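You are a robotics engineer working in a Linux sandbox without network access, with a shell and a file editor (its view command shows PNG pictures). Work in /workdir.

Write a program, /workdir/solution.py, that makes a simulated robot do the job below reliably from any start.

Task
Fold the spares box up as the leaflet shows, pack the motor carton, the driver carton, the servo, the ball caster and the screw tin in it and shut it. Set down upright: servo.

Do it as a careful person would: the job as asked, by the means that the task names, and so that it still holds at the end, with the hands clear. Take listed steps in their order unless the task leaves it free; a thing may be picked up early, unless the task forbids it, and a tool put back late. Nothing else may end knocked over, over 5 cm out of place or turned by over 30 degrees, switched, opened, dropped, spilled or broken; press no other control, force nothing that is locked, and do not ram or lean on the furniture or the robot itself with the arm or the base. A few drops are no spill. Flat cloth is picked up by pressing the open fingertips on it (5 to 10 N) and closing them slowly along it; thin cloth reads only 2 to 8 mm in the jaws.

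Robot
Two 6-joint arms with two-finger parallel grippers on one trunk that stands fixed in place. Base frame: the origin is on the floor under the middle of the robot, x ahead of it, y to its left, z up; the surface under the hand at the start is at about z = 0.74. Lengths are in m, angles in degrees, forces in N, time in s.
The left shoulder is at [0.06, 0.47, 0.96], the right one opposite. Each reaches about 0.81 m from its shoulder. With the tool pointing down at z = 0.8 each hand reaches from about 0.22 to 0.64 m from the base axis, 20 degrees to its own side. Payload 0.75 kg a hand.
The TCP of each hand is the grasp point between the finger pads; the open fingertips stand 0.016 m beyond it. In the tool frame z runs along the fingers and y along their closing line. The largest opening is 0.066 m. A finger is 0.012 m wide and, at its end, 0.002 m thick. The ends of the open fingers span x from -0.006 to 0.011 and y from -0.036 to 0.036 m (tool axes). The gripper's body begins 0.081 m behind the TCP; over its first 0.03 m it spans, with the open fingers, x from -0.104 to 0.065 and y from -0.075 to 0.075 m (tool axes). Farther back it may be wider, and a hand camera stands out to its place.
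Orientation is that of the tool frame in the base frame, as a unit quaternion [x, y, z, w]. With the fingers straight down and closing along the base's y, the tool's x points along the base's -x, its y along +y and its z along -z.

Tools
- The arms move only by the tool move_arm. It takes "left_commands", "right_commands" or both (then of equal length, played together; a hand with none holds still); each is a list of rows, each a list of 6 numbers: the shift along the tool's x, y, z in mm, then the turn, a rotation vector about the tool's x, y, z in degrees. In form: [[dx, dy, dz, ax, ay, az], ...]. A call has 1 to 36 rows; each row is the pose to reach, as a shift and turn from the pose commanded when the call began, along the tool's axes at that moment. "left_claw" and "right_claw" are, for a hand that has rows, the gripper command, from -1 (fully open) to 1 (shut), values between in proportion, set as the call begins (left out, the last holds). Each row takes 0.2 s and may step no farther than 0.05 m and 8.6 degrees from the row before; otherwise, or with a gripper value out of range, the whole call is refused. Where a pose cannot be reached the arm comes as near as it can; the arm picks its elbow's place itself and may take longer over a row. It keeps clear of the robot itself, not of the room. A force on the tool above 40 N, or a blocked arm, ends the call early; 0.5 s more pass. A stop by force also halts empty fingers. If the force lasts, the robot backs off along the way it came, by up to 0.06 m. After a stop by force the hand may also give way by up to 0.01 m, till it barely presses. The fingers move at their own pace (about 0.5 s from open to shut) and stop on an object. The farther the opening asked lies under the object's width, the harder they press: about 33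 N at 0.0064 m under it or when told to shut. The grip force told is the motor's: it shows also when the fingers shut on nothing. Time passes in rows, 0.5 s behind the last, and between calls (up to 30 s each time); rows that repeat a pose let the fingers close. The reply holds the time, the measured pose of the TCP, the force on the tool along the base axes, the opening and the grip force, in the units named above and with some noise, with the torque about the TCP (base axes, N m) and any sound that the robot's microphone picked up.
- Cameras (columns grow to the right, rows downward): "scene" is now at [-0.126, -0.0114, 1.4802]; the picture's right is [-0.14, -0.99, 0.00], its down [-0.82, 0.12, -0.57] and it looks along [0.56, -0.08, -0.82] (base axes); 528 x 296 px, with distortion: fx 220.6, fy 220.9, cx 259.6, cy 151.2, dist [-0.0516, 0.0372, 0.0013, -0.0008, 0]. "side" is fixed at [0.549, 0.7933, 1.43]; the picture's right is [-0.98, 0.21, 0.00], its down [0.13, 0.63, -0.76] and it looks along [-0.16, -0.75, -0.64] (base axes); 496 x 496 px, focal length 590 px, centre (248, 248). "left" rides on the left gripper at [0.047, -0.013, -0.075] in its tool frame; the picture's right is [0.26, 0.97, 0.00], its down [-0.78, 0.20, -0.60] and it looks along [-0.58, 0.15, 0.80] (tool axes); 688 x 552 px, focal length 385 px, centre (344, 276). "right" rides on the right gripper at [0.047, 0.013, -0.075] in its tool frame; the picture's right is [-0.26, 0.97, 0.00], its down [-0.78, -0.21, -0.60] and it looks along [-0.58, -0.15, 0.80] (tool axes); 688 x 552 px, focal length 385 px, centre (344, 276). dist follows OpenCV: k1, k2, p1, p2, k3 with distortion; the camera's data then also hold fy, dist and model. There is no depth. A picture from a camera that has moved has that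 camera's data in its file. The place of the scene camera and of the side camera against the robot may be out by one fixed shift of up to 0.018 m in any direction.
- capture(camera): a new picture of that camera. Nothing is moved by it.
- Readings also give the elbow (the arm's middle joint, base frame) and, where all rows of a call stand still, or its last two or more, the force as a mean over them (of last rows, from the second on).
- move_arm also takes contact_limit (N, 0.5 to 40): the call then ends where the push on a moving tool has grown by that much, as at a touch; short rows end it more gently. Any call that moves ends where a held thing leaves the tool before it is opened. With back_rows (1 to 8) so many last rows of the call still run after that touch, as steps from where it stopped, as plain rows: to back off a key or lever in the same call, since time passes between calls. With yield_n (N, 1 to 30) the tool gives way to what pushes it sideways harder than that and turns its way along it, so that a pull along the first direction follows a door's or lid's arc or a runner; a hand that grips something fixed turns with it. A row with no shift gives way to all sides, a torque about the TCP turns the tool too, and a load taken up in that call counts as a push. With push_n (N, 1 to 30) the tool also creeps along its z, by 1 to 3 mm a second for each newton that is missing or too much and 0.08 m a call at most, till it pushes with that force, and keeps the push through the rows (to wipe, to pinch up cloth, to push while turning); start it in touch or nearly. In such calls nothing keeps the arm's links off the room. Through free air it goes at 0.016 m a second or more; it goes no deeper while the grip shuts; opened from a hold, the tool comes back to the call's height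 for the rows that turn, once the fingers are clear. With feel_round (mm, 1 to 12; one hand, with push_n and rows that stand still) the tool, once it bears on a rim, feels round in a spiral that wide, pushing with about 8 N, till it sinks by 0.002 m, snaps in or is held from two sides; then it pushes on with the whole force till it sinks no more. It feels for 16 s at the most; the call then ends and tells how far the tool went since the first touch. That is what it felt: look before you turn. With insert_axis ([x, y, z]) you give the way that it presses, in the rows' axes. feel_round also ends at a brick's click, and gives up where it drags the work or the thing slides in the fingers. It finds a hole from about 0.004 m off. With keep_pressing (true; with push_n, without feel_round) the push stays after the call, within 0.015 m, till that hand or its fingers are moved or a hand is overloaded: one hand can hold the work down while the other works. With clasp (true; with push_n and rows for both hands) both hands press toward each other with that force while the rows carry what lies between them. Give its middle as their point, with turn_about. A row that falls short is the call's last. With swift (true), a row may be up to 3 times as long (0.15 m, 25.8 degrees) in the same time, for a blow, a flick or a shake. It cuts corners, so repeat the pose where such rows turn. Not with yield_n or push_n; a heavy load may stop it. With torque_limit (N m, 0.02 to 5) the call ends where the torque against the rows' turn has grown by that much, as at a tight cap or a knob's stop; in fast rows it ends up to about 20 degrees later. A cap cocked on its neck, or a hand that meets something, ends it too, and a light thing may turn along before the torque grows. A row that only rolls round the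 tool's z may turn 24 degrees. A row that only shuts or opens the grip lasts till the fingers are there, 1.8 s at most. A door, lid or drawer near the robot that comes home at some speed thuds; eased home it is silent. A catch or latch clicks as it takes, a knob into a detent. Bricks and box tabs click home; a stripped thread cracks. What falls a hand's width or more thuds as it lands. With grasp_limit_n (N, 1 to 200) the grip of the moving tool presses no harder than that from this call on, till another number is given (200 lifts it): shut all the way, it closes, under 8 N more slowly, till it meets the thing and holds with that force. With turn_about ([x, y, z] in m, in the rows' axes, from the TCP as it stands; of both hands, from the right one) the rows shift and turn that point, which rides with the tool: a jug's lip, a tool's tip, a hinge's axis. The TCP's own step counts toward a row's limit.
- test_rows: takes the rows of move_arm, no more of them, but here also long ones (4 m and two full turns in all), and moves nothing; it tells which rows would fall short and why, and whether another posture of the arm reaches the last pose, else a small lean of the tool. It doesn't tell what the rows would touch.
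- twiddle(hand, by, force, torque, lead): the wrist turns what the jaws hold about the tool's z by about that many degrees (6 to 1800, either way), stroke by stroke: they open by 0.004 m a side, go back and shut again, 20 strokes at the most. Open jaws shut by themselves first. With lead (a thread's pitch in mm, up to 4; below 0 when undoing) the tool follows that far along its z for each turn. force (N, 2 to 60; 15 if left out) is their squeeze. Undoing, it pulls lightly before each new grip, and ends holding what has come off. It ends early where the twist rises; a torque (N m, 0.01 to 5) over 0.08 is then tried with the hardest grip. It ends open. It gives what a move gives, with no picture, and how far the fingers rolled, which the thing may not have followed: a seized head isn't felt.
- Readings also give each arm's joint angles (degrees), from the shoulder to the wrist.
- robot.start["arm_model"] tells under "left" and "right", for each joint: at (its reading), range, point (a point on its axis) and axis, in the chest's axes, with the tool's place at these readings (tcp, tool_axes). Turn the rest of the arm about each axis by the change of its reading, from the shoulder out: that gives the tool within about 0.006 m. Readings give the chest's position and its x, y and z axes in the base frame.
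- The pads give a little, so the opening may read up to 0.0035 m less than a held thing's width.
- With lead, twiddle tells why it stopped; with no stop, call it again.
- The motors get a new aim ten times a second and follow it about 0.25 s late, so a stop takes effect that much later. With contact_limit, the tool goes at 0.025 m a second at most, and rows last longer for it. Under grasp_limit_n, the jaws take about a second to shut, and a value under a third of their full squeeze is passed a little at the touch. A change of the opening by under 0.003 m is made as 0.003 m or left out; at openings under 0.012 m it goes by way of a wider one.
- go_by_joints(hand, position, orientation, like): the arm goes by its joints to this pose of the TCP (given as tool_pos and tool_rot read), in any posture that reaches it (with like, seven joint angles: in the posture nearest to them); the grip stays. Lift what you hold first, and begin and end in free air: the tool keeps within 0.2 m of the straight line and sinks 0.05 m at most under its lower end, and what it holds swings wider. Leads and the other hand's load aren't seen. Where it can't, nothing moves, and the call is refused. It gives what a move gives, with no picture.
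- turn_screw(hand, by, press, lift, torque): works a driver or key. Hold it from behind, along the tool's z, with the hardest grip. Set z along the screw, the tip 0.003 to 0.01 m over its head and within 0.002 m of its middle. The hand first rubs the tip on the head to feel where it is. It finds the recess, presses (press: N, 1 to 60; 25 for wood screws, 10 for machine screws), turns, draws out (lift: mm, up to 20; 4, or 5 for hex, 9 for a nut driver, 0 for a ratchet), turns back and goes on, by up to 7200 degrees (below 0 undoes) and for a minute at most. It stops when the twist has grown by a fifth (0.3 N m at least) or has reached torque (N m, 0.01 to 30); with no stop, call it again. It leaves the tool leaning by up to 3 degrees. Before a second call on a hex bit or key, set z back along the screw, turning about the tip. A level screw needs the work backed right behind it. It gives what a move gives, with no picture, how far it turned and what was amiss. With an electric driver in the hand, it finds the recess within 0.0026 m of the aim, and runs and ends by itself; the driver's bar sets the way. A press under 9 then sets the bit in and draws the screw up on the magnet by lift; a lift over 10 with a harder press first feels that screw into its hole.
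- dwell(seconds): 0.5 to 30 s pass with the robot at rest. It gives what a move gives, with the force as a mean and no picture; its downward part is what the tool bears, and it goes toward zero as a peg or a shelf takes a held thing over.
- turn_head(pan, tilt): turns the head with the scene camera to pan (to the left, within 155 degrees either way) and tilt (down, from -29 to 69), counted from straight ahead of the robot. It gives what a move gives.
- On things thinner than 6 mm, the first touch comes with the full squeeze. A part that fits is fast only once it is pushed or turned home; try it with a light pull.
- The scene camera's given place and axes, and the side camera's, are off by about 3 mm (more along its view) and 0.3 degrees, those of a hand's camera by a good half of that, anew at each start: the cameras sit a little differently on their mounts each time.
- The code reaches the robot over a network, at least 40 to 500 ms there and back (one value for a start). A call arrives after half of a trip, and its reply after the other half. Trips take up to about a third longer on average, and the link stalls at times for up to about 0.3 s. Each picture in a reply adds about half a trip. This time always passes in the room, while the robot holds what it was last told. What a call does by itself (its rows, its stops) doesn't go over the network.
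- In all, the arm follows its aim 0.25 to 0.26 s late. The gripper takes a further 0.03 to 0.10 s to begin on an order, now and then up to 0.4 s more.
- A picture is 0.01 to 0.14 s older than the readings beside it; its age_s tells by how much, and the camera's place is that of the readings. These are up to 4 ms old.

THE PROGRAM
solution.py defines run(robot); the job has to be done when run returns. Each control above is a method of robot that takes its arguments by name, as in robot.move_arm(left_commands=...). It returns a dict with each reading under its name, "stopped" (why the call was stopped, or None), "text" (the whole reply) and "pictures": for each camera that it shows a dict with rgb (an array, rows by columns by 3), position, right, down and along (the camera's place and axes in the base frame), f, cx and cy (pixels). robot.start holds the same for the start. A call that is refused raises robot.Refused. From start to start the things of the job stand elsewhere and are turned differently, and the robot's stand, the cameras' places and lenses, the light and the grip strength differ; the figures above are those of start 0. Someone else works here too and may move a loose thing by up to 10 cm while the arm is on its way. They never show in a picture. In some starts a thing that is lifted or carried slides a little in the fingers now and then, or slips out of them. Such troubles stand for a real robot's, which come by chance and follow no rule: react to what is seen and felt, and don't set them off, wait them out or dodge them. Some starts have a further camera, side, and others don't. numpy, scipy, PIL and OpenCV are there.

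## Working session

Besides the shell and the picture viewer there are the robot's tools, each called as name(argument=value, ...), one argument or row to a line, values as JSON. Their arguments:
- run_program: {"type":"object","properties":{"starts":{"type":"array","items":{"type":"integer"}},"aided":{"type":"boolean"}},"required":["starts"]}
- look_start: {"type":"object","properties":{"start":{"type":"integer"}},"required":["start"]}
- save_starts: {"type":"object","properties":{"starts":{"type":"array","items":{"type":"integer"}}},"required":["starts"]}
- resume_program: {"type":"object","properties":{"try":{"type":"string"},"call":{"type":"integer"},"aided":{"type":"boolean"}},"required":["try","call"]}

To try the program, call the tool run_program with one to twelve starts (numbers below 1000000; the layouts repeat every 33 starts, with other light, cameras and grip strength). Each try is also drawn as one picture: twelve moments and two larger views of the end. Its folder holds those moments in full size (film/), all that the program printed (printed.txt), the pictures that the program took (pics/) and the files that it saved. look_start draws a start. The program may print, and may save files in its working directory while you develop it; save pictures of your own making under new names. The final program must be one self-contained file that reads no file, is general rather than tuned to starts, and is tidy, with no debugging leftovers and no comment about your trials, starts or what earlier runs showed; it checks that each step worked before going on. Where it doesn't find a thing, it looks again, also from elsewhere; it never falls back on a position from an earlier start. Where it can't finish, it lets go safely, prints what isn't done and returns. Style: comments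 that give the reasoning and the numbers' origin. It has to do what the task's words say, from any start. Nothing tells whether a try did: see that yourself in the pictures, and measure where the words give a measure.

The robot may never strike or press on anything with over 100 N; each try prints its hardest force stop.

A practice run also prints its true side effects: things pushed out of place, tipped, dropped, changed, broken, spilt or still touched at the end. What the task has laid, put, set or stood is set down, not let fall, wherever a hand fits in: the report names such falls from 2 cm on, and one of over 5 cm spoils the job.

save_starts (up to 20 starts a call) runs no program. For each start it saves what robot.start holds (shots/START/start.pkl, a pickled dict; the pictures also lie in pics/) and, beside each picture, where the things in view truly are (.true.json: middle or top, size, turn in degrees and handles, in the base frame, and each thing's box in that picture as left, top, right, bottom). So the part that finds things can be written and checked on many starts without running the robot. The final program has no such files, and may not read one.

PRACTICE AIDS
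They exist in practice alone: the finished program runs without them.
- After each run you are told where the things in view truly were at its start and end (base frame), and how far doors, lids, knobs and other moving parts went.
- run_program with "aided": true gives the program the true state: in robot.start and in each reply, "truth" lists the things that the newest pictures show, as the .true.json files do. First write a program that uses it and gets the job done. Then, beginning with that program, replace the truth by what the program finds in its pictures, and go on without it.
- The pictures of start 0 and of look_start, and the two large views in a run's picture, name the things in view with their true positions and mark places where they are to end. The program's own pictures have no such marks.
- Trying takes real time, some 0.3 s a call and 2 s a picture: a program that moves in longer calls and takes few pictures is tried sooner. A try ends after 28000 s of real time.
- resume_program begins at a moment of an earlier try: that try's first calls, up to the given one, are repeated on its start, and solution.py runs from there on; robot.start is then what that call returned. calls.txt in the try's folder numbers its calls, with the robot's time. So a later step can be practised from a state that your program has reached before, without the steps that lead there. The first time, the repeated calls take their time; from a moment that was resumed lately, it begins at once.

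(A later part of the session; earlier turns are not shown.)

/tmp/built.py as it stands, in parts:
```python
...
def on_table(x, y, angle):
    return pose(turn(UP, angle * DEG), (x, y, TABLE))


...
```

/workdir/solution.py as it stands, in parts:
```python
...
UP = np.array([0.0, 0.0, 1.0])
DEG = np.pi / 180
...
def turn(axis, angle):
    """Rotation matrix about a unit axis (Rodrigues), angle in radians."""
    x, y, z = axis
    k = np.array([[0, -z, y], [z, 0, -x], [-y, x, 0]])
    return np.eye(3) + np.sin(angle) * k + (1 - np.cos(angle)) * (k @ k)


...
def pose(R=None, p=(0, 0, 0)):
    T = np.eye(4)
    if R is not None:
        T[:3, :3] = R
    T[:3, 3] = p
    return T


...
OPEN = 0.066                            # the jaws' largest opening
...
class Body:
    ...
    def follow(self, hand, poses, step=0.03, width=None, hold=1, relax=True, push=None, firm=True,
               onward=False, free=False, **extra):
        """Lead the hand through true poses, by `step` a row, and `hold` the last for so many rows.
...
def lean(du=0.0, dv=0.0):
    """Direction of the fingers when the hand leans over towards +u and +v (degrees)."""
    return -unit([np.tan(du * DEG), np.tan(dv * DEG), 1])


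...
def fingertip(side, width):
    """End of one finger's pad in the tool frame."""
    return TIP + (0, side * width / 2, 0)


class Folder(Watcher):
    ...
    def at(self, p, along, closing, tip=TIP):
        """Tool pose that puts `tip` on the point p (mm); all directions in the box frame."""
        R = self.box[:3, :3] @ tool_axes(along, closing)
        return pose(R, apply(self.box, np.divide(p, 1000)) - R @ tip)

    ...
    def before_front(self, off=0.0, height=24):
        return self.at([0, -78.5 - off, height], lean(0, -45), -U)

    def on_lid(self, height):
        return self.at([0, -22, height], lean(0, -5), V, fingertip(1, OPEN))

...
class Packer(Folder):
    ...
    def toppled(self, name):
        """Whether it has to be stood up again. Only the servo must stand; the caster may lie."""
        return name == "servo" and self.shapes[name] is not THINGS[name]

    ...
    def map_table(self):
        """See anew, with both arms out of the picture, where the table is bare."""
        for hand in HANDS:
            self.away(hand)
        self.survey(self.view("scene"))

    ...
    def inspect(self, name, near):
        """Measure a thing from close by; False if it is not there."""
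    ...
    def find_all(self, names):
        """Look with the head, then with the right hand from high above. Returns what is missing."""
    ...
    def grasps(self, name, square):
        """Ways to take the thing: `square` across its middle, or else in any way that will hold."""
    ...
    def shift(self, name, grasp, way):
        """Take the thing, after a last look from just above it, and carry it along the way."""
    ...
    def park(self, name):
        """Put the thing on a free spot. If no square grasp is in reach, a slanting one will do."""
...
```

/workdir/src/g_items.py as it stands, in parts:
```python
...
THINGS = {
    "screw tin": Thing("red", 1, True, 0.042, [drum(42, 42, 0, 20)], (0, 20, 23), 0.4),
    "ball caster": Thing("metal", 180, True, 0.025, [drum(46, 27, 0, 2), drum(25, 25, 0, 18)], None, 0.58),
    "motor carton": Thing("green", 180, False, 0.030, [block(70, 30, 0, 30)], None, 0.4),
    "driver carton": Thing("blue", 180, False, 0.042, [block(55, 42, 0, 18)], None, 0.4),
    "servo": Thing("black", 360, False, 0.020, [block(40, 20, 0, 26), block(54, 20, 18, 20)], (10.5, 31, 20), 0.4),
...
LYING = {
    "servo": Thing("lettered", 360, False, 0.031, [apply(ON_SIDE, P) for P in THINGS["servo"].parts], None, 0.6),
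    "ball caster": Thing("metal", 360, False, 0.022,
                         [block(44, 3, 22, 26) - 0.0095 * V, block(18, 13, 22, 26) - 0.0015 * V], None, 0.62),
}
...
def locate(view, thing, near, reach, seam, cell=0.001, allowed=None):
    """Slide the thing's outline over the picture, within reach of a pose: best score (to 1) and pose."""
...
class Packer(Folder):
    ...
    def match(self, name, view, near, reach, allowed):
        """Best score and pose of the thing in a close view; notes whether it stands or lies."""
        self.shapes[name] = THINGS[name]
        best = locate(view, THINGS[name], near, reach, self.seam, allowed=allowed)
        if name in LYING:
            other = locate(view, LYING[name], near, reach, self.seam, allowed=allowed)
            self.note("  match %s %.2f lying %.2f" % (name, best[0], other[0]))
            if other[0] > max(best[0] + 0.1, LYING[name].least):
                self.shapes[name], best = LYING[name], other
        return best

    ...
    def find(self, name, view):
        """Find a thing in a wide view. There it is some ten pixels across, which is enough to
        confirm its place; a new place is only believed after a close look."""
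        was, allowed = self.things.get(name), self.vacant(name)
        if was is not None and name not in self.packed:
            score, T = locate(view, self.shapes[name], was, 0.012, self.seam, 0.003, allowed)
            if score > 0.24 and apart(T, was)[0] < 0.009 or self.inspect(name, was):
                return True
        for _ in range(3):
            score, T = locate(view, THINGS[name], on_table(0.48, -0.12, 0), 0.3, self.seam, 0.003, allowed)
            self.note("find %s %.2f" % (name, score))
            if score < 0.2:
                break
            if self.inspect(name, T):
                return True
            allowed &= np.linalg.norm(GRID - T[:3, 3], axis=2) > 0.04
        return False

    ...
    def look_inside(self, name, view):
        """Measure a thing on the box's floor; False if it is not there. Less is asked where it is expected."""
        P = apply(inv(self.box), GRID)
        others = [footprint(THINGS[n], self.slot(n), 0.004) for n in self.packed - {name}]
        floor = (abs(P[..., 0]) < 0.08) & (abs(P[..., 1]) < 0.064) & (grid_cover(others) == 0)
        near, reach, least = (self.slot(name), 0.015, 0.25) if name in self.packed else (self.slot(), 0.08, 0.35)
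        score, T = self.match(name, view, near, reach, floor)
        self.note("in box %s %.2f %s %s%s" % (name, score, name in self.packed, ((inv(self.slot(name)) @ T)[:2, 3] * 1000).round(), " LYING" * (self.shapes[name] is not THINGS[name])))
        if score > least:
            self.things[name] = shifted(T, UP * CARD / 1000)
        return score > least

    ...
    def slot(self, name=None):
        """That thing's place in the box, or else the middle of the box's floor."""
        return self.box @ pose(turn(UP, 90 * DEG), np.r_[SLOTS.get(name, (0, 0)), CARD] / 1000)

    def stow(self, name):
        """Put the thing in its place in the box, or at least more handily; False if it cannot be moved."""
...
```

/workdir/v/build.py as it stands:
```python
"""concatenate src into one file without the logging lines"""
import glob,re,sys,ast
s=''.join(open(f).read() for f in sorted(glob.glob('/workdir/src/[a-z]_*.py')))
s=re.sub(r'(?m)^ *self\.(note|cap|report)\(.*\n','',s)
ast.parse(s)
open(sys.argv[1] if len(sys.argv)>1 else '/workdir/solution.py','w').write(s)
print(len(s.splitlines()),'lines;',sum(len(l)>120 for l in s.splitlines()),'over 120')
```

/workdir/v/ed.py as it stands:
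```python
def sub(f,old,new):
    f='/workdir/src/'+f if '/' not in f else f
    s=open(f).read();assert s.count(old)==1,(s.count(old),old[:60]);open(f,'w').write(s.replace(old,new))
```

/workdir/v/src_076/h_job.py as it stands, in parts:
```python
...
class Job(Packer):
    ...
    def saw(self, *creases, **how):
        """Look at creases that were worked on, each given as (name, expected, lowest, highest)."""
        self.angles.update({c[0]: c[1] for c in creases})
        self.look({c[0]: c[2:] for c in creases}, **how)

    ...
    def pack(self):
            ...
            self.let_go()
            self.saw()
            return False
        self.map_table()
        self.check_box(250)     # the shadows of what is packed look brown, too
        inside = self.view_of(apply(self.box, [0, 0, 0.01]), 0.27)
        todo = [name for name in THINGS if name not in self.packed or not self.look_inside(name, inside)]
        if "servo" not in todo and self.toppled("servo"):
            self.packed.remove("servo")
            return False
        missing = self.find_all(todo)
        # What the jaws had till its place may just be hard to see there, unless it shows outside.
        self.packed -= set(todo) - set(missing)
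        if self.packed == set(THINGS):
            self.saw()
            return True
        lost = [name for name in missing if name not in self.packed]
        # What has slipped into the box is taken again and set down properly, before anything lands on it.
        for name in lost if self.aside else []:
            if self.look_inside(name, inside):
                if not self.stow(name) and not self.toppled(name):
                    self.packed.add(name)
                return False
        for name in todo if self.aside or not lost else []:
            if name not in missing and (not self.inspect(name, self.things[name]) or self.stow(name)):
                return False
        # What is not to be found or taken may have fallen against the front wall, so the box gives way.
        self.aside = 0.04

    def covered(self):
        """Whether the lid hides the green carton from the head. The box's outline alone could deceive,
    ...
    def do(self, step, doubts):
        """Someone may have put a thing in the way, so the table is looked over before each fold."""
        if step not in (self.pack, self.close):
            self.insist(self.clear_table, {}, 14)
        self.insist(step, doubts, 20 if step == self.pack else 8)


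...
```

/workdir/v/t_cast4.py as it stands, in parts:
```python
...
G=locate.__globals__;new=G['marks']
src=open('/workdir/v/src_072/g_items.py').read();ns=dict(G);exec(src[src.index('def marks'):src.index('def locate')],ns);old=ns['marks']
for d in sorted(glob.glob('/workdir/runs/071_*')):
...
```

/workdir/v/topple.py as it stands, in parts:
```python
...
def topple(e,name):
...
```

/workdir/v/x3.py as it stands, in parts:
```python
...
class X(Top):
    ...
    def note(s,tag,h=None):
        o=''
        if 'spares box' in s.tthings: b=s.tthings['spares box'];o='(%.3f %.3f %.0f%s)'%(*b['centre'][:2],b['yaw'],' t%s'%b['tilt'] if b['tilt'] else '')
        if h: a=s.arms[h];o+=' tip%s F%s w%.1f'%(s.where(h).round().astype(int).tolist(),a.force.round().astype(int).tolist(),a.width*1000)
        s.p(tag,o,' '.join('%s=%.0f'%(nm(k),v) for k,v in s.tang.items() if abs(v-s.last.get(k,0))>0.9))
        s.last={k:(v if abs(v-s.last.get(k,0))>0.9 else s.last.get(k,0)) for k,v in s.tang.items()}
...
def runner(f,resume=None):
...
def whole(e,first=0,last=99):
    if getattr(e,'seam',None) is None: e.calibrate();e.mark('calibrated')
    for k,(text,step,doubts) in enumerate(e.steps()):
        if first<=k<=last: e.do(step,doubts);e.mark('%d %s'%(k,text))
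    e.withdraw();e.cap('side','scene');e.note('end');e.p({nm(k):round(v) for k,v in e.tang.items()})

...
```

```bash
cd /workdir/v; cat > e.py <<'EOF'
from ed import sub
sub('g_items.py','''if other[0] > max(best[0] + 0.1, LYING[name].least):''','''if other[0] > max(best[0] + 0.05, LYING[name].least):''')
sub('g_items.py','''        for _ in range(3):
            score, T = locate(view, THINGS[name], on_table(0.48, -0.12, 0), 0.3, self.seam, 0.003, allowed)
            self.note("find %s %.2f" % (name, score))
            if score < 0.2:
                break
''','''        for thing in (THINGS[name], THINGS[name], LYING.get(name, THINGS[name])):
            score, T = locate(view, thing, on_table(0.48, -0.12, 0), 0.3, self.seam, 0.003, allowed)
            self.note("find %s %.2f" % (name, score))
            if score < 0.2:
                continue
''')
sub('g_items.py','''(self.slot(name), 0.015, 0.25)''','''(self.slot(name), 0.03, 0.25)''')
sub('h_job.py','''            self.packed.remove("servo")
            return False
''','''            self.packed.remove("servo")
            self.stow("servo")
            return False
''')
sub('h_job.py','''        self.aside = 0.04
''','''        self.aside = 0.04
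        self.saw()
''')
sub('h_job.py','''20 if step == self.pack else 8''','''30 if step == self.pack else 8''')
EOF
python e.py; sed -n '/def on_lid/,$p' ../src/f_fold.py; sed -n '1,75p' ../src/f_fold.py
```

```text
    def on_lid(self, height):
        return self.at([0, -22, height], lean(0, -5), V, fingertip(1, OPEN))

    def lift_lid(self):
        """With the right hand holding the front wall, the left one pushes the back wall upright."""
        back, lid = self.angles["back"], self.angles["lid"]
        T = self.behind_lid(back, lid, 12)
        self.rise("left")
        self.travel("left", shifted(T, UP * 0.05 - T[:3, 2] * 0.1))
        self.follow("left", [shifted(T, -T[:3, 2] * 0.07), T], width=0, free=True)
        self.follow("left", [self.behind_lid(b, np.interp(b, [back, back + 25], [lid, max(lid, 12)]))
                             for b in np.linspace(back, 90, 10)], step=0.015)
        self.note("up", "left")

    def lower_lid(self):
        """The left hand, astride the hinge, bends the lid over while the right one stops the box."""
        self.grip("right", 0.024)
        self.follow("right", [shifted(self.arms["right"].now, UP * 0.05)], hold=0)
        self.follow("right", [self.before_front(45, 75), self.before_front(25)], width=0.06)
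        self.follow("right", [self.before_front(4)], step=0.006)
        self.settle("right", self.before_front(3))
        self.note("stop", "right")
        T, start = self.arms["left"].goal, np.clip(self.angles["lid"], 20, 50)
        self.follow("left", [shifted(T, T[:3, 1] * 0.03)], step=0.01, width=0.06)
        self.follow("left", [self.over_hinge(a, np.interp(a, [15, 50], [12, 0])) for a in np.linspace(start, 54, 8)],
                    step=0.006, onward=True)
        self.press("left", [self.over_hinge(a) for a in (58, 60)], self.box[:3, :3] @ (0, -1, -2), most=10)
        self.note("lid 60", "left")

    def tuck_flap(self):
        """The right hand, astride the lid's front edge, bends the flap in and leads it down."""
        hand, T = "right", self.over_flap(66, 62)
        self.follow(hand, [self.before_front(45, 60), self.at([0, -125, 140], -Z, V), shifted(T, UP * 0.055)],
                    width=0.047)
        self.follow(hand, [T], step=0.008)
        self.note("taken", hand)
        self.cap("side")
        # The left hand leans out of the way and only backs the back wall from here on.
        self.follow("left", [self.at([0, 78.5, 36], lean(0, 60), V, fingertip(1, 0.06))], step=0.01)
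        self.note("backing", "left")
        push = (0, 0, -2)
        # The flap's edge passes the rim at 75 degrees. If it lands on it, it is bent in further.
        for flap in (114, 124):
            push = self.press(hand, [self.over_flap(68, flap - a) for a in (34, 18, 6, 0)], push)
            self.cap("side")
            poses = [self.over_flap(a, flap) for a in (71, 74, 77, 79, 79)]
            self.press(hand, poses, push)
            self.cap("side")
            self.note("entered", hand)
            if apply(self.arms[hand].now, TIP)[2] - apply(poses[-1], TIP)[2] < 0.004:
                break
        # The front finger has to come above the rim before the jaws open, or it would drag the box.
        # The rear one keeps the lid down: from a height of 70 mm there, the flap would spring out.
        self.follow(hand, [self.at([0, -22, 63], lean(0, 3), V, fingertip(1, 0.047))], step=0.008,
                    push=-UP * 2, firm=False, onward=True)

    def press_home(self):
        """Press the lid down with one finger. True if that gets down to the walls' height of 48 mm."""
        hand = "right"
        self.press(hand, [self.on_lid(z) for z in (63, 56, 50, 47, 47)], (0, 0, -3), most=14, width=OPEN)
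        self.note("home", hand)
        height = self.where(hand, fingertip(1, OPEN))[2]
        self.follow(hand, [self.on_lid(90)], step=0.012)
        return height < 54

    def seat_rim(self):
        """Gripping shears the front wall by the play of its tabs; a press on its top levels it."""
        hand, T = "right", self.at([0, -71, 48], lean(0, -5), -U)
        self.come(hand, shifted(T, UP * 0.012), OPEN, check=False)
        self.follow(hand, [shifted(T, UP * 0.001)], step=0.004)
        self.follow(hand, [T], hold=4, push=-UP * 15)
        self.note("seated", hand)


# ---------------------------------------------------------------- folding

# The points below are the blank's own (see blank), moved by the few millimetres that a fingertip
# needs. Only the pads' flat faces stick to card, so panels are clamped and turned where possible.
SOAK = 20               # s: a crease that is held bent so long stays some 8 degrees farther over


def lean(du=0.0, dv=0.0):
    """Direction of the fingers when the hand leans over towards +u and +v (degrees)."""
    return -unit([np.tan(du * DEG), np.tan(dv * DEG), 1])


def rest(bent):
    """Angle to which a crease springs back after it was bent that far (measured on this card)."""
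    return 0.55 * bent - 4


def fingertip(side, width):
    """End of one finger's pad in the tool frame."""
    return TIP + (0, side * width / 2, 0)


class Folder(Watcher):
    """The moves that turn the blank into a box. self.box is its pose, self.angles its creases."""

    def at(self, p, along, closing, tip=TIP):
        """Tool pose that puts `tip` on the point p (mm); all directions in the box frame."""
        R = self.box[:3, :3] @ tool_axes(along, closing)
        return pose(R, apply(self.box, np.divide(p, 1000)) - R @ tip)

    def where(self, hand, tip=TIP):
        """Where that point of the hand is in the box frame (mm)."""
        return apply(inv(self.box) @ self.arms[hand].now, tip) * 1000

    def spot(self, panel, point):
        """Where a point of the flat blank is now."""
        return apply(fold(self.angles)[panel], point)

    def come(self, hand, T, width, way=UP, check=True):
        """Cross over above everything, see that the box is still there, and come straight to T.

        There is no need to `check` while the other hand holds the box.
        """
        self.rise(hand)
        self.travel(hand, self.above(T, way, 0.04))
        if check:
            self.check_box()
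        self.follow(hand, [T], width=width, free=True, grasp_limit_n=FULL)
        if check:
            self.check_box()

    def pin(self, hand, point, along, closing):
        """Hold the card down on the table with the shut fingers."""
        self.come(hand, self.at([*point, 14], along, closing), 0)
        self.follow(hand, [self.at([*point, 6], along, closing)], push=-UP * 8)

    def carry(self, hand, place):
        """Slide the box, which that hand holds, to a place (x, y, turn)."""
        goal = on_table(*place)
        T = goal @ inv(self.box) @ self.arms[hand].goal
        self.follow(hand, [T], step=0.02)
        self.settle(hand, T)
        self.box = goal

    def roll(self, hand, crease, axis, angle, count, step=0.004, push=None):
        """Turn the hand, from its last aim and in `count` stages, about a crease that lies on the table."""
        T, point = self.arms[hand].goal, apply(self.box, np.r_[crease, CARD / 2] / 1000)
        poses = [about(T, point, self.box[:3, :3] @ axis, a) for a in np.linspace(0, angle, count + 1)[1:]]
        self.follow(hand, poses, step=step, push=push, onward=True)

    def soak(self, seconds=SOAK):
        self.take(self.robot.dwell(seconds=seconds))
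```

```bash
cd /workdir/v; cat > sab.py <<'EOF'
"""practice only: provoke the two recoveries"""
from x3 import *
from topple import topple
def job(e):
    tuck,stow,k=e.tuck_flap,e.stow,{'home':0,'servo':0}
    def bad_tuck():
        k['home']+=1
        if k['home']>1: return tuck()
        e.follow('right',[e.before_front(45,60),e.at([0,-125,150],-Z,V),e.on_lid(150)],width=OPEN)
        e.follow('right',[e.on_lid(112)],step=0.008)
        e.follow('left',[e.at([0,78.5,36],lean(0,60),V,fingertip(1,0.06))],step=0.01)
        e.follow('right',[e.on_lid(70)],step=0.008);e.note('SABOTAGE','right')
    def bad_stow(name):
        if name=='servo' and not k['servo']:
            k['servo']=1
            if topple(e,name) and e.find_all([name])==[] and e.inspect(name,e.things[name]) and e.toppled(name):
                for _ in range(2):
                    goals=[(0,e.slot(name)@pose(turn(UP,a*DEG))) for a in (0,180)]
                    plan=e.plan(name,[g for g in e.grasps(name,True) if g.lean<=25],goals)
                    if plan:
                        e.shift(name,*plan);e.packed.add(name);e.shapes[name]=THINGS[name];e.note('SABOTAGE servo laid in');return True
                    e.map_table()
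                    if not e.park(name) or not e.inspect(name,e.things[name]): break
            e.note('no servo sabotage');return True
        return stow(name)
    e.tuck_flap,e.stow=bad_tuck,bad_stow
    state=e.state;e.state=lambda:{a:b for a,b in state().items() if not callable(b)}
    whole(e)
run=runner(job)
EOF
python build.py; python lint.py | grep -v "unused .* in "; cp ../solution.py solution_077.py; cd ..; printf "import sys; sys.path.insert(0,'/workdir/v')\nfrom sab import *\n" > solution.py; cp -r src v/src_077
```

```text
2326 lines; 0 over 120
2326 lines; 0 over 120
never read set()
```

run_program(
  starts=[1029,1030,1031,1032,1033,1034],
  aided=true,
)

```text
start 1029: the program ran to its end; ended at 1871 s after 976 calls; force stops 0; side effects: none; picture: runs/077_start1029/film.png
truly, at the start (base frame, m): spares box middle [0.413, 0.133, 0.741], turned 13.0 degrees; motor carton middle [0.441, -0.143, 0.755], turned 36.0 degrees; spares box inside top [0.413, 0.135, 0.743], turned 13.0 degrees; driver carton middle [0.605, -0.154, 0.749], turned -109.0 degrees; servo middle [0.315, -0.12, 0.755], turned 102.0 degrees; ball caster middle [0.696, -0.17, 0.751], turned -106.0 degrees; screw tin middle [0.295, -0.199, 0.75], turned 86.0 degrees; spares box left side middle [0.302, 0.108, 0.741], turned to 0.0 degrees (shut 90.0, open 0.0); spares box left front ear middle [0.325, 0.009, 0.741], turned to -0.0 degrees (shut 90.0, open 0.0); spares box left back ear middle [0.28, 0.204, 0.741], turned to 0.0 degrees (shut 90.0, open 0.0); spares box front wall middle [0.435, 0.037, 0.741], turned to -0.0 degrees (shut 90.0, open 0.0); spares box back wall middle [0.391, 0.23, 0.741], turned to -0.0 degrees (shut 90.0, open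 0.0); spares box wall top middle [0.441, 0.011, 0.741], turned to -0.0 degrees (shut 90.0, open 0.0); spares box inner wall middle [0.447, -0.013, 0.741], turned to 0.0 degrees (shut 90.0, open 0.0); red plug middle [0.331, -0.28, 0.746], turned -90.0 degrees; spares box right side middle [0.524, 0.159, 0.741], turned to 0.0 degrees (shut 90.0, open 0.0)
truly, at the end (base frame, m): spares box middle [0.396, 0.541, 0.741], turned 1.0 degrees; motor carton middle [0.446, 0.511, 0.758], turned 91.0 degrees; spares box inside top [0.396, 0.543, 0.743], turned 1.0 degrees; driver carton middle [0.351, 0.501, 0.752], turned -89.0 degrees; servo middle [0.398, 0.501, 0.758], turned -89.0 degrees; ball caster middle [0.394, 0.536, 0.754], turned -2.0 degrees; screw tin middle [0.346, 0.56, 0.753], turned 89.0 degrees; spares box lid flap middle [0.394, 0.665, 0.927], turned to 37.1 degrees (shut 90.0, open 0.0); spares box left lid wing middle [0.307, 0.646, 0.845], turned to 86.3 degrees (shut 90.0, open 0.0); spares box wall top middle [0.397, 0.468, 0.787], turned to 82.9 degrees (shut 90.0, open 0.0); spares box lid middle [0.394, 0.663, 0.84], turned to 43.8 degrees (shut 90.0, open 0.0); spares box left side middle [0.304, 0.54, 0.764], turned to 88.9 degrees (shut 90.0, open 0.0); spares box front wall middle [0.397, 0.465, 0.764], turned to 89.4 degrees (shut 90.0, open 0.0); spares box right lid wing middle [0.482, 0.648, 0.845], turned to 87.3 degrees (shut 90.0, open 0.0); spares box left back ear middle [0.329, 0.616, 0.764], turned to 85.2 degrees (shut 90.0, open 0.0); green plug middle [0.331, -0.415, 0.746], turned -90.0 degrees
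truly, parts that move: spares box left side turns from 90 (shut) to 0 (open) degrees: 0 at the start, -0.1 to 131.5 on the way, 88.9 at the end; spares box left front ear turns from 90 (shut) to 0 (open) degrees: -0 at the start, -1.6 to 140.5 on the way, 89.6 at the end; spares box left back ear turns from 90 (shut) to 0 (open) degrees: 0 at the start, 0 to 142.9 on the way, 85.2 at the end; spares box front wall turns from 90 (shut) to 0 (open) degrees: -0 at the start, -2.1 to 91.4 on the way, 89.4 at the end; spares box back wall turns from 90 (shut) to 0 (open) degrees: -0 at the start, -4.2 to 90.6 on the way, 85.4 at the end; spares box wall top turns from 90 (shut) to 0 (open) degrees: -0 at the start, -0.1 to 96.6 on the way, 82.9 at the end; spares box inner wall turns from 90 (shut) to 0 (open) degrees: 0 at the start, -0.1 to 109.4 on the way, 96.1 at the end; spares box right side turns from 90 (shut) to 0 (open) degrees: 0 at the start, -0.1 to 131.5 on the way, 88.8 at the end
beginning the step anew: the box does not look as it should
beginning the step anew: the box does not look as it should
beginning the step anew: the box does not look as it should
beginning the step anew: the box does not look as it should
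beginning the step anew: the box does not look as it should
beginning the step anew: the box does not look as it should

start 1030: the program ran to its end; ended at 1824 s after 927 calls; force stops 0; side effects: none; picture: runs/077_start1030/film.png
truly, at the start (base frame, m): spares box middle [0.404, 0.131, 0.741], turned -7.0 degrees; motor carton middle [0.582, -0.123, 0.755], turned -108.0 degrees; spares box inside top [0.404, 0.133, 0.743], turned -7.0 degrees; driver carton middle [0.51, -0.134, 0.749], turned 0.0 degrees; servo middle [0.43, -0.105, 0.755], turned -163.0 degrees; ball caster middle [0.282, -0.039, 0.751], turned -5.0 degrees; screw tin middle [0.331, -0.101, 0.75], turned -19.0 degrees; red lead middle [0.455, -0.232, 0.743]; orange lead middle [0.455, -0.277, 0.743]; yellow lead middle [0.455, -0.322, 0.743]; red plug middle [0.331, -0.23, 0.746], turned -90.0 degrees; orange plug middle [0.331, -0.275, 0.746], turned -90.0 degrees; yellow plug middle [0.331, -0.32, 0.746], turned -90.0 degrees; green lead middle [0.455, -0.367, 0.743]; green plug middle [0.331, -0.365, 0.746], turned -90.0 degrees; red plug middle [0.579, -0.23, 0.746], turned -90.0 degrees
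truly, at the end (base frame, m): green plug middle [0.331, -0.365, 0.746], turned -90.0 degrees; yellow plug middle [0.331, -0.32, 0.746], turned -90.0 degrees; green lead middle [0.455, -0.367, 0.743]; yellow lead middle [0.455, -0.322, 0.743]; orange plug middle [0.331, -0.275, 0.746], turned -90.0 degrees; orange lead middle [0.455, -0.277, 0.743]; red plug middle [0.331, -0.23, 0.746], turned -90.0 degrees; green plug middle [0.579, -0.365, 0.746], turned -90.0 degrees; red lead middle [0.455, -0.232, 0.743]; yellow plug middle [0.579, -0.32, 0.746], turned -90.0 degrees; orange t-shirt middle [0.533, 0.79, 0.77], its own corners (two of the hem, then the upper outer ends) [[0.456, 0.81, 0.742], [0.522, 0.761, 0.745], [0.521, 0.704, 0.741], [0.478, 0.879, 0.741]], the middle of its top edge [0.632, 0.765, 0.749], 18% lying open; orange plug middle [0.579, -0.275, 0.746], turned -90.0 degrees; wiring chart middle [0.739, -0.575, 0.873], turned -90.0 degrees
truly, parts that move: spares box lid flap turns from 90 (shut) to 0 (open) degrees: 0 at the start, -14.5 to 105.5 on the way, 84.5 at the end; spares box left lid wing turns from 90 (shut) to 0 (open) degrees: 0 at the start, -0.3 to 144.7 on the way, 87.5 at the end; spares box lid turns from 90 (shut) to 0 (open) degrees: 0 at the start, -2.7 to 93.5 on the way, 93.5 at the end; spares box left back ear turns from 90 (shut) to 0 (open) degrees: 0 at the start, 0 to 142.7 on the way, 89.5 at the end; spares box back wall turns from 90 (shut) to 0 (open) degrees: -0 at the start, -3.7 to 90.6 on the way, 87.2 at the end; spares box left side turns from 90 (shut) to 0 (open) degrees: 0 at the start, -0.2 to 131 on the way, 89.2 at the end; spares box right back ear turns from 90 (shut) to 0 (open) degrees: 0 at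 the start, -4.4 to 141.8 on the way, 89.5 at the end; spares box right lid wing turns from 90 (shut) to 0 (open) degrees: 0 at the start, 0 to 146.2 on the way, 87.5 at the end
beginning the step anew: stopped in row 7 (right hand): the held thing left the tool; the commanded pose is now the measured one

start 1031: the program ran to its end; ended at 1850 s after 1066 calls; force stops 1, the hardest at 40 N; side effects: spares back is still touched; picture: runs/077_start1031/film.png
truly, at the start (base frame, m): spares box middle [0.459, 0.132, 0.741], turned -3.0 degrees; motor carton middle [0.62, -0.093, 0.755], turned -68.0 degrees; spares box inside top [0.459, 0.134, 0.743], turned -3.0 degrees; driver carton middle [0.505, -0.132, 0.749], turned -92.0 degrees; servo middle [0.292, -0.09, 0.755], turned -82.0 degrees; ball caster middle [0.434, -0.138, 0.751], turned -166.0 degrees; screw tin middle [0.272, 0.035, 0.75], turned 59.0 degrees; spares box left side middle [0.345, 0.138, 0.741], turned to 0.0 degrees (shut 90.0, open 0.0); spares box left back ear middle [0.35, 0.237, 0.741], turned to 0.0 degrees (shut 90.0, open 0.0); red plug middle [0.331, -0.23, 0.746], turned -90.0 degrees; spares box left front ear middle [0.34, 0.037, 0.741], turned to -0.0 degrees (shut 90.0, open 0.0); spares box inner wall middle [0.451, -0.018, 0.741], turned to 0.0 degrees (shut 90.0, open 0.0); orange plug middle [0.331, -0.275, 0.746], turned -90.0 degrees; spares box wall top middle [0.452, 0.007, 0.741], turned to -0.0 degrees (shut 90.0, open 0.0); spares box back wall middle [0.464, 0.231, 0.741], turned to -0.0 degrees (shut 90.0, open 0.0); red lead middle [0.455, -0.232, 0.743]
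truly, at the end (base frame, m): spares box middle [0.299, -0.035, 0.741], turned 63.0 degrees; motor carton middle [0.317, 0.016, 0.758], turned -28.0 degrees; servo middle [0.319, -0.036, 0.758], turned 152.0 degrees; green plug middle [0.331, -0.365, 0.746], turned -90.0 degrees; yellow plug middle [0.331, -0.32, 0.746], turned -90.0 degrees; green lead middle [0.455, -0.367, 0.743]; yellow lead middle [0.455, -0.322, 0.743]; orange plug middle [0.331, -0.275, 0.746], turned -90.0 degrees; orange lead middle [0.455, -0.277, 0.743]; red plug middle [0.331, -0.23, 0.746], turned -90.0 degrees; green plug middle [0.579, -0.365, 0.746], turned -90.0 degrees; red lead middle [0.455, -0.232, 0.743]; yellow plug middle [0.579, -0.32, 0.746], turned -90.0 degrees; orange plug middle [0.579, -0.275, 0.746], turned -90.0 degrees; orange t-shirt middle [0.533, 0.79, 0.77], its own corners (two of the hem, then the upper outer ends) [[0.455, 0.811, 0.742], [0.522, 0.761, 0.745], [0.521, 0.704, 0.741], [0.478, 0.879, 0.741]], the middle of its top edge [0.632, 0.765, 0.749], 18% lying open
truly, parts that move: spares box left side turns from 90 (shut) to 0 (open) degrees: 0 at the start, -0.1 to 131.3 on the way, 88.9 at the end; spares box left back ear turns from 90 (shut) to 0 (open) degrees: 0 at the start, 0 to 142.4 on the way, 89.1 at the end; spares box left front ear turns from 90 (shut) to 0 (open) degrees: -0 at the start, -1.4 to 140.4 on the way, 89.6 at the end; spares box inner wall turns from 90 (shut) to 0 (open) degrees: 0 at the start, -0.1 to 110.1 on the way, 96.5 at the end; spares box wall top turns from 90 (shut) to 0 (open) degrees: -0 at the start, -0.1 to 94.2 on the way, 82.5 at the end; spares box back wall turns from 90 (shut) to 0 (open) degrees: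 -0 at the start, -2.5 to 90.6 on the way, 84.6 at the end; spares box lid flap turns from 90 (shut) to 0 (open) degrees: 0 at the start, -15 to 103.2 on the way, 24 at the end; spares box left lid wing turns from 90 (shut) to 0 (open) degrees: 0 at the start, 0 to 144.9 on the way, 87.1 at the end
beginning the step anew: stopped in row 1 (right hand): the force on the tool passed its limit at 40 N (the readings are from after the stop); the commanded pose is now the measured one
beginning the step anew: the box does not look as it should
beginning the step anew: the box does not look as it should

start 1032: the program ran to its end; ended at 2274 s after 1073 calls; force stops 1, the hardest at 40 N; side effects: sp driver on the floor; sp tin on the floor; picture: runs/077_start1032/film.png
truly, at the start (base frame, m): spares box middle [0.405, 0.204, 0.741], turned -1.0 degrees; motor carton middle [0.575, -0.116, 0.755], turned -162.0 degrees; spares box inside top [0.405, 0.205, 0.743], turned -1.0 degrees; driver carton middle [0.545, -0.037, 0.749], turned 162.0 degrees; servo middle [0.459, -0.108, 0.755], turned -75.0 degrees; ball caster middle [0.407, -0.014, 0.751], turned -108.0 degrees; screw tin middle [0.311, -0.057, 0.75], turned -21.0 degrees; red plug middle [0.331, -0.18, 0.746], turned -90.0 degrees; red lead middle [0.455, -0.182, 0.743]; orange plug middle [0.331, -0.225, 0.746], turned -90.0 degrees; orange lead middle [0.455, -0.227, 0.743]; yellow plug middle [0.331, -0.27, 0.746], turned -90.0 degrees; yellow lead middle [0.455, -0.272, 0.743]; green plug middle [0.331, -0.315, 0.746], turned -90.0 degrees; spares box left front ear middle [0.29, 0.103, 0.741], turned to -0.0 degrees (shut 90.0, open 0.0); green lead middle [0.455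, -0.317, 0.743]
truly, at the end (base frame, m): spares box inside top [0.334, 0.603, 0.831], turned -4.0 degrees; ball caster middle [0.351, 0.419, 0.753], turned 176.0 degrees; spares box back wall middle [0.329, 0.538, 0.892], turned to 54.8 degrees (shut 90.0, open 0.0); spares box left back ear middle [0.263, 0.548, 0.878], turned to 86.4 degrees (shut 90.0, open 0.0); spares box lid middle [0.325, 0.474, 0.834], turned to 53.3 degrees (shut 90.0, open 0.0); spares box left lid wing middle [0.238, 0.492, 0.822], turned to 86.8 degrees (shut 90.0, open 0.0); spares box left side middle [0.241, 0.593, 0.817], turned to 88.9 degrees (shut 90.0, open 0.0); spares box lid flap middle [0.322, 0.433, 0.759], turned to 40.6 degrees (shut 90.0, open 0.0); spares box inner wall middle [0.335, 0.626, 0.759], turned to 97.9 degrees (shut 90.0, open 0.0); green plug middle [0.331, -0.315, 0.746], turned -90.0 degrees; green lead middle [0.455, -0.317, 0.743]; yellow plug middle [0.331, -0.27, 0.746], turned -90.0 degrees; yellow lead middle [0.455, -0.272, 0.743]; orange plug middle [0.331, -0.225, 0.746], turned -90.0 degrees; orange lead middle [0.455, -0.227, 0.743]; green plug middle [0.579, -0.315, 0.746], turned -90.0 degrees
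truly, parts that move: spares box left front ear turns from 90 (shut) to 0 (open) degrees: -0 at the start, -1.2 to 140.2 on the way, 89.6 at the end; spares box lid flap turns from 90 (shut) to 0 (open) degrees: 0 at the start, -14.9 to 104.1 on the way, 40.6 at the end; spares box left lid wing turns from 90 (shut) to 0 (open) degrees: 0 at the start, -0.3 to 145.6 on the way, 86.8 at the end; spares box lid turns from 90 (shut) to 0 (open) degrees: 0 at the start, -0.7 to 89.3 on the way, 53.3 at the end; spares box left back ear turns from 90 (shut) to 0 (open) degrees: 0 at the start, 0 to 142.6 on the way, 86.4 at the end; spares box right lid wing turns from 90 (shut) to 0 (open) degrees: 0 at the start, 0 to 147 on the way, 87.3 at the end; spares box back wall turns from 90 (shut) to 0 (open) degrees: -0 at the start, -5.5 to 90.6 on the way, 54.8 at the end; spares box left side turns from 90 (shut) to 0 (open) degrees: 0 at the start, -0.1 to 130.5 on the way, 88.9 at the end
beginning the step anew: stopped in row 1 (right hand): the force on the tool passed its limit at 40 N (the readings are from after the stop); the commanded pose is now the measured one
beginning the step anew: the box does not look as it should
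beginning the step anew: the box does not look as it should
beginning the step anew: the box does not look as it should
beginning the step anew: the box does not look as it should
beginning the step anew: the box does not look as it should

start 1033: the program ran to its end; ended at 2216 s after 1309 calls; force stops 1, the hardest at 40 N; side effects: none; picture: runs/077_start1033/film.png
truly, at the start (base frame, m): spares box middle [0.433, 0.094, 0.741], turned 27.0 degrees; motor carton middle [0.648, -0.135, 0.755], turned 149.0 degrees; spares box inside top [0.432, 0.096, 0.743], turned 27.0 degrees; driver carton middle [0.527, -0.158, 0.749], turned -75.0 degrees; servo middle [0.306, -0.222, 0.755], turned 152.0 degrees; ball caster middle [0.284, -0.069, 0.751], turned 31.0 degrees; screw tin middle [0.372, -0.152, 0.75], turned 139.0 degrees; spares box left back ear middle [0.286, 0.13, 0.741], turned to 0.0 degrees (shut 90.0, open 0.0); spares box left side middle [0.331, 0.042, 0.741], turned to 0.0 degrees (shut 90.0, open 0.0); spares box back wall middle [0.387, 0.183, 0.741], turned to -0.0 degrees (shut 90.0, open 0.0); spares box left lid wing middle [0.25, 0.221, 0.741], turned to 0.0 degrees (shut 90.0, open 0.0); spares box lid middle [0.344, 0.266, 0.741], turned to -0.0 degrees (shut 90.0, open 0.0); spares box left front ear middle [0.378, -0.048, 0.741], turned to -0.0 degrees (shut 90.0, open 0.0); spares box front wall middle [0.478, 0.006, 0.741], turned to -0.0 degrees (shut 90.0, open 0.0); spares box right back ear middle [0.489, 0.234, 0.741], turned to 0.0 degrees (shut 90.0, open 0.0); spares box wall top middle [0.49, -0.017, 0.741], turned to -0.0 degrees (shut 90.0, open 0.0)
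truly, at the end (base frame, m): spares box middle [0.36, 0.012, 0.741], turned 0.0 degrees; motor carton middle [0.416, 0.025, 0.758], turned -89.0 degrees; spares box inside top [0.359, 0.014, 0.743], turned 0.0 degrees; driver carton middle [0.315, -0.009, 0.752], turned -91.0 degrees; servo middle [0.369, -0.009, 0.758], turned -90.0 degrees; ball caster middle [0.369, 0.067, 0.754], turned 9.0 degrees; screw tin middle [0.317, 0.061, 0.753], turned 137.0 degrees; green plug middle [0.331, -0.415, 0.746], turned -90.0 degrees; yellow plug middle [0.331, -0.37, 0.746], turned -90.0 degrees; green lead middle [0.455, -0.417, 0.743]; orange plug middle [0.331, -0.325, 0.746], turned -90.0 degrees; yellow lead middle [0.455, -0.372, 0.743]; orange lead middle [0.455, -0.327, 0.743]; red plug middle [0.331, -0.28, 0.746], turned -90.0 degrees; red lead middle [0.455, -0.282, 0.743]; green plug middle [0.579, -0.415, 0.746], turned -90.0 degrees
truly, parts that move: spares box left back ear turns from 90 (shut) to 0 (open) degrees: 0 at the start, 0 to 142.3 on the way, 89.1 at the end; spares box left side turns from 90 (shut) to 0 (open) degrees: 0 at the start, -0.2 to 130.8 on the way, 88.8 at the end; spares box back wall turns from 90 (shut) to 0 (open) degrees: -0 at the start, -2.4 to 90.6 on the way, 84.7 at the end; spares box left lid wing turns from 90 (shut) to 0 (open) degrees: 0 at the start, -0.3 to 144.6 on the way, 87 at the end; spares box lid turns from 90 (shut) to 0 (open) degrees: -0 at the start, -1.9 to 89.9 on the way, 80.8 at the end; spares box left front ear turns from 90 (shut) to 0 (open) degrees: -0 at the start, -1 to 140.6 on the way, 89.6 at the end; spares box front wall turns from 90 (shut) to 0 (open) degrees: -0 at the start, -0.9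 to 91.1 on the way, 89.4 at the end; spares box right back ear turns from 90 (shut) to 0 (open) degrees: 0 at the start, 0 to 141.9 on the way, 89.1 at the end
beginning the step anew: the ball caster has been moved
beginning the step anew: stopped in row 1 (right hand): the force on the tool passed its limit at 40 N (the readings are from after the stop); the commanded pose is now the measured one

start 1034: the program ran to its end; ended at 1969 s after 1064 calls; force stops 1, the hardest at 40 N; side effects: spares back is still touched; picture: runs/077_start1034/film.png
truly, at the start (base frame, m): spares box middle [0.389, 0.206, 0.741], turned 28.0 degrees; motor carton middle [0.49, -0.101, 0.755], turned 126.0 degrees; spares box inside top [0.388, 0.208, 0.743], turned 28.0 degrees; driver carton middle [0.593, -0.084, 0.749], turned -155.0 degrees; servo middle [0.436, -0.015, 0.755], turned -152.0 degrees; ball caster middle [0.356, -0.051, 0.751], turned 69.0 degrees; screw tin middle [0.28, 0.033, 0.75], turned -33.0 degrees; spares box front wall middle [0.435, 0.118, 0.741], turned to -0.0 degrees (shut 90.0, open 0.0); spares box left side middle [0.288, 0.153, 0.741], turned to 0.0 degrees (shut 90.0, open 0.0); spares box back wall middle [0.343, 0.294, 0.741], turned to -0.0 degrees (shut 90.0, open 0.0); spares box wall top middle [0.447, 0.096, 0.741], turned to -0.0 degrees (shut 90.0, open 0.0); spares box left front ear middle [0.335, 0.063, 0.741], turned to -0.0 degrees (shut 90.0, open 0.0); spares box right side middle [0.49, 0.259, 0.741], turned to 0.0 degrees (shut 90.0, open 0.0); spares box left back ear middle [0.242, 0.241, 0.741], turned to 0.0 degrees (shut 90.0, open 0.0); spares box inner wall middle [0.459, 0.073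, 0.741], turned to -0.0 degrees (shut 90.0, open 0.0); spares box right front ear middle [0.537, 0.169, 0.741], turned to -0.0 degrees (shut 90.0, open 0.0)
truly, at the end (base frame, m): spares box middle [0.31, -0.023, 0.741], turned 52.0 degrees; motor carton middle [0.336, 0.027, 0.758], turned -37.0 degrees; driver carton middle [0.295, -0.07, 0.752], turned -38.0 degrees; servo middle [0.331, -0.027, 0.758], turned -38.0 degrees; green plug middle [0.331, -0.315, 0.746], turned -90.0 degrees; green lead middle [0.455, -0.317, 0.743]; yellow plug middle [0.331, -0.27, 0.746], turned -90.0 degrees; yellow lead middle [0.455, -0.272, 0.743]; orange plug middle [0.331, -0.225, 0.746], turned -90.0 degrees; orange lead middle [0.455, -0.227, 0.743]; green plug middle [0.579, -0.315, 0.746], turned -90.0 degrees; red plug middle [0.331, -0.18, 0.746], turned -90.0 degrees; yellow plug middle [0.579, -0.27, 0.746], turned -90.0 degrees; red lead middle [0.455, -0.182, 0.743]; wiring chart middle [0.739, -0.525, 0.873], turned -90.0 degrees
truly, parts that move: spares box front wall turns from 90 (shut) to 0 (open) degrees: -0 at the start, -1.1 to 91.4 on the way, 89.4 at the end; spares box left side turns from 90 (shut) to 0 (open) degrees: 0 at the start, -0.1 to 130.3 on the way, 88.9 at the end; spares box back wall turns from 90 (shut) to 0 (open) degrees: -0 at the start, -1.7 to 90.6 on the way, 57.8 at the end; spares box wall top turns from 90 (shut) to 0 (open) degrees: -0 at the start, -0.2 to 97.4 on the way, 84.9 at the end; spares box left front ear turns from 90 (shut) to 0 (open) degrees: -0 at the start, -1.4 to 141.1 on the way, 89.6 at the end; spares box right side turns from 90 (shut) to 0 (open) degrees: 0 at the start, -0.1 to 131 on the way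, 88.9 at the end; spares box left back ear turns from 90 (shut) to 0 (open) degrees: 0 at the start, 0 to 142.5 on the way, 89.1 at the end; spares box inner wall turns from 90 (shut) to 0 (open) degrees: -0 at the start, -0.1 to 108.8 on the way, 94.1 at the end
beginning the step anew: the driver carton has been moved
beginning the step anew: stopped in row 1 (right hand): the force on the tool passed its limit at 40 N (the readings are from after the stop); the commanded pose is now the measured one
```

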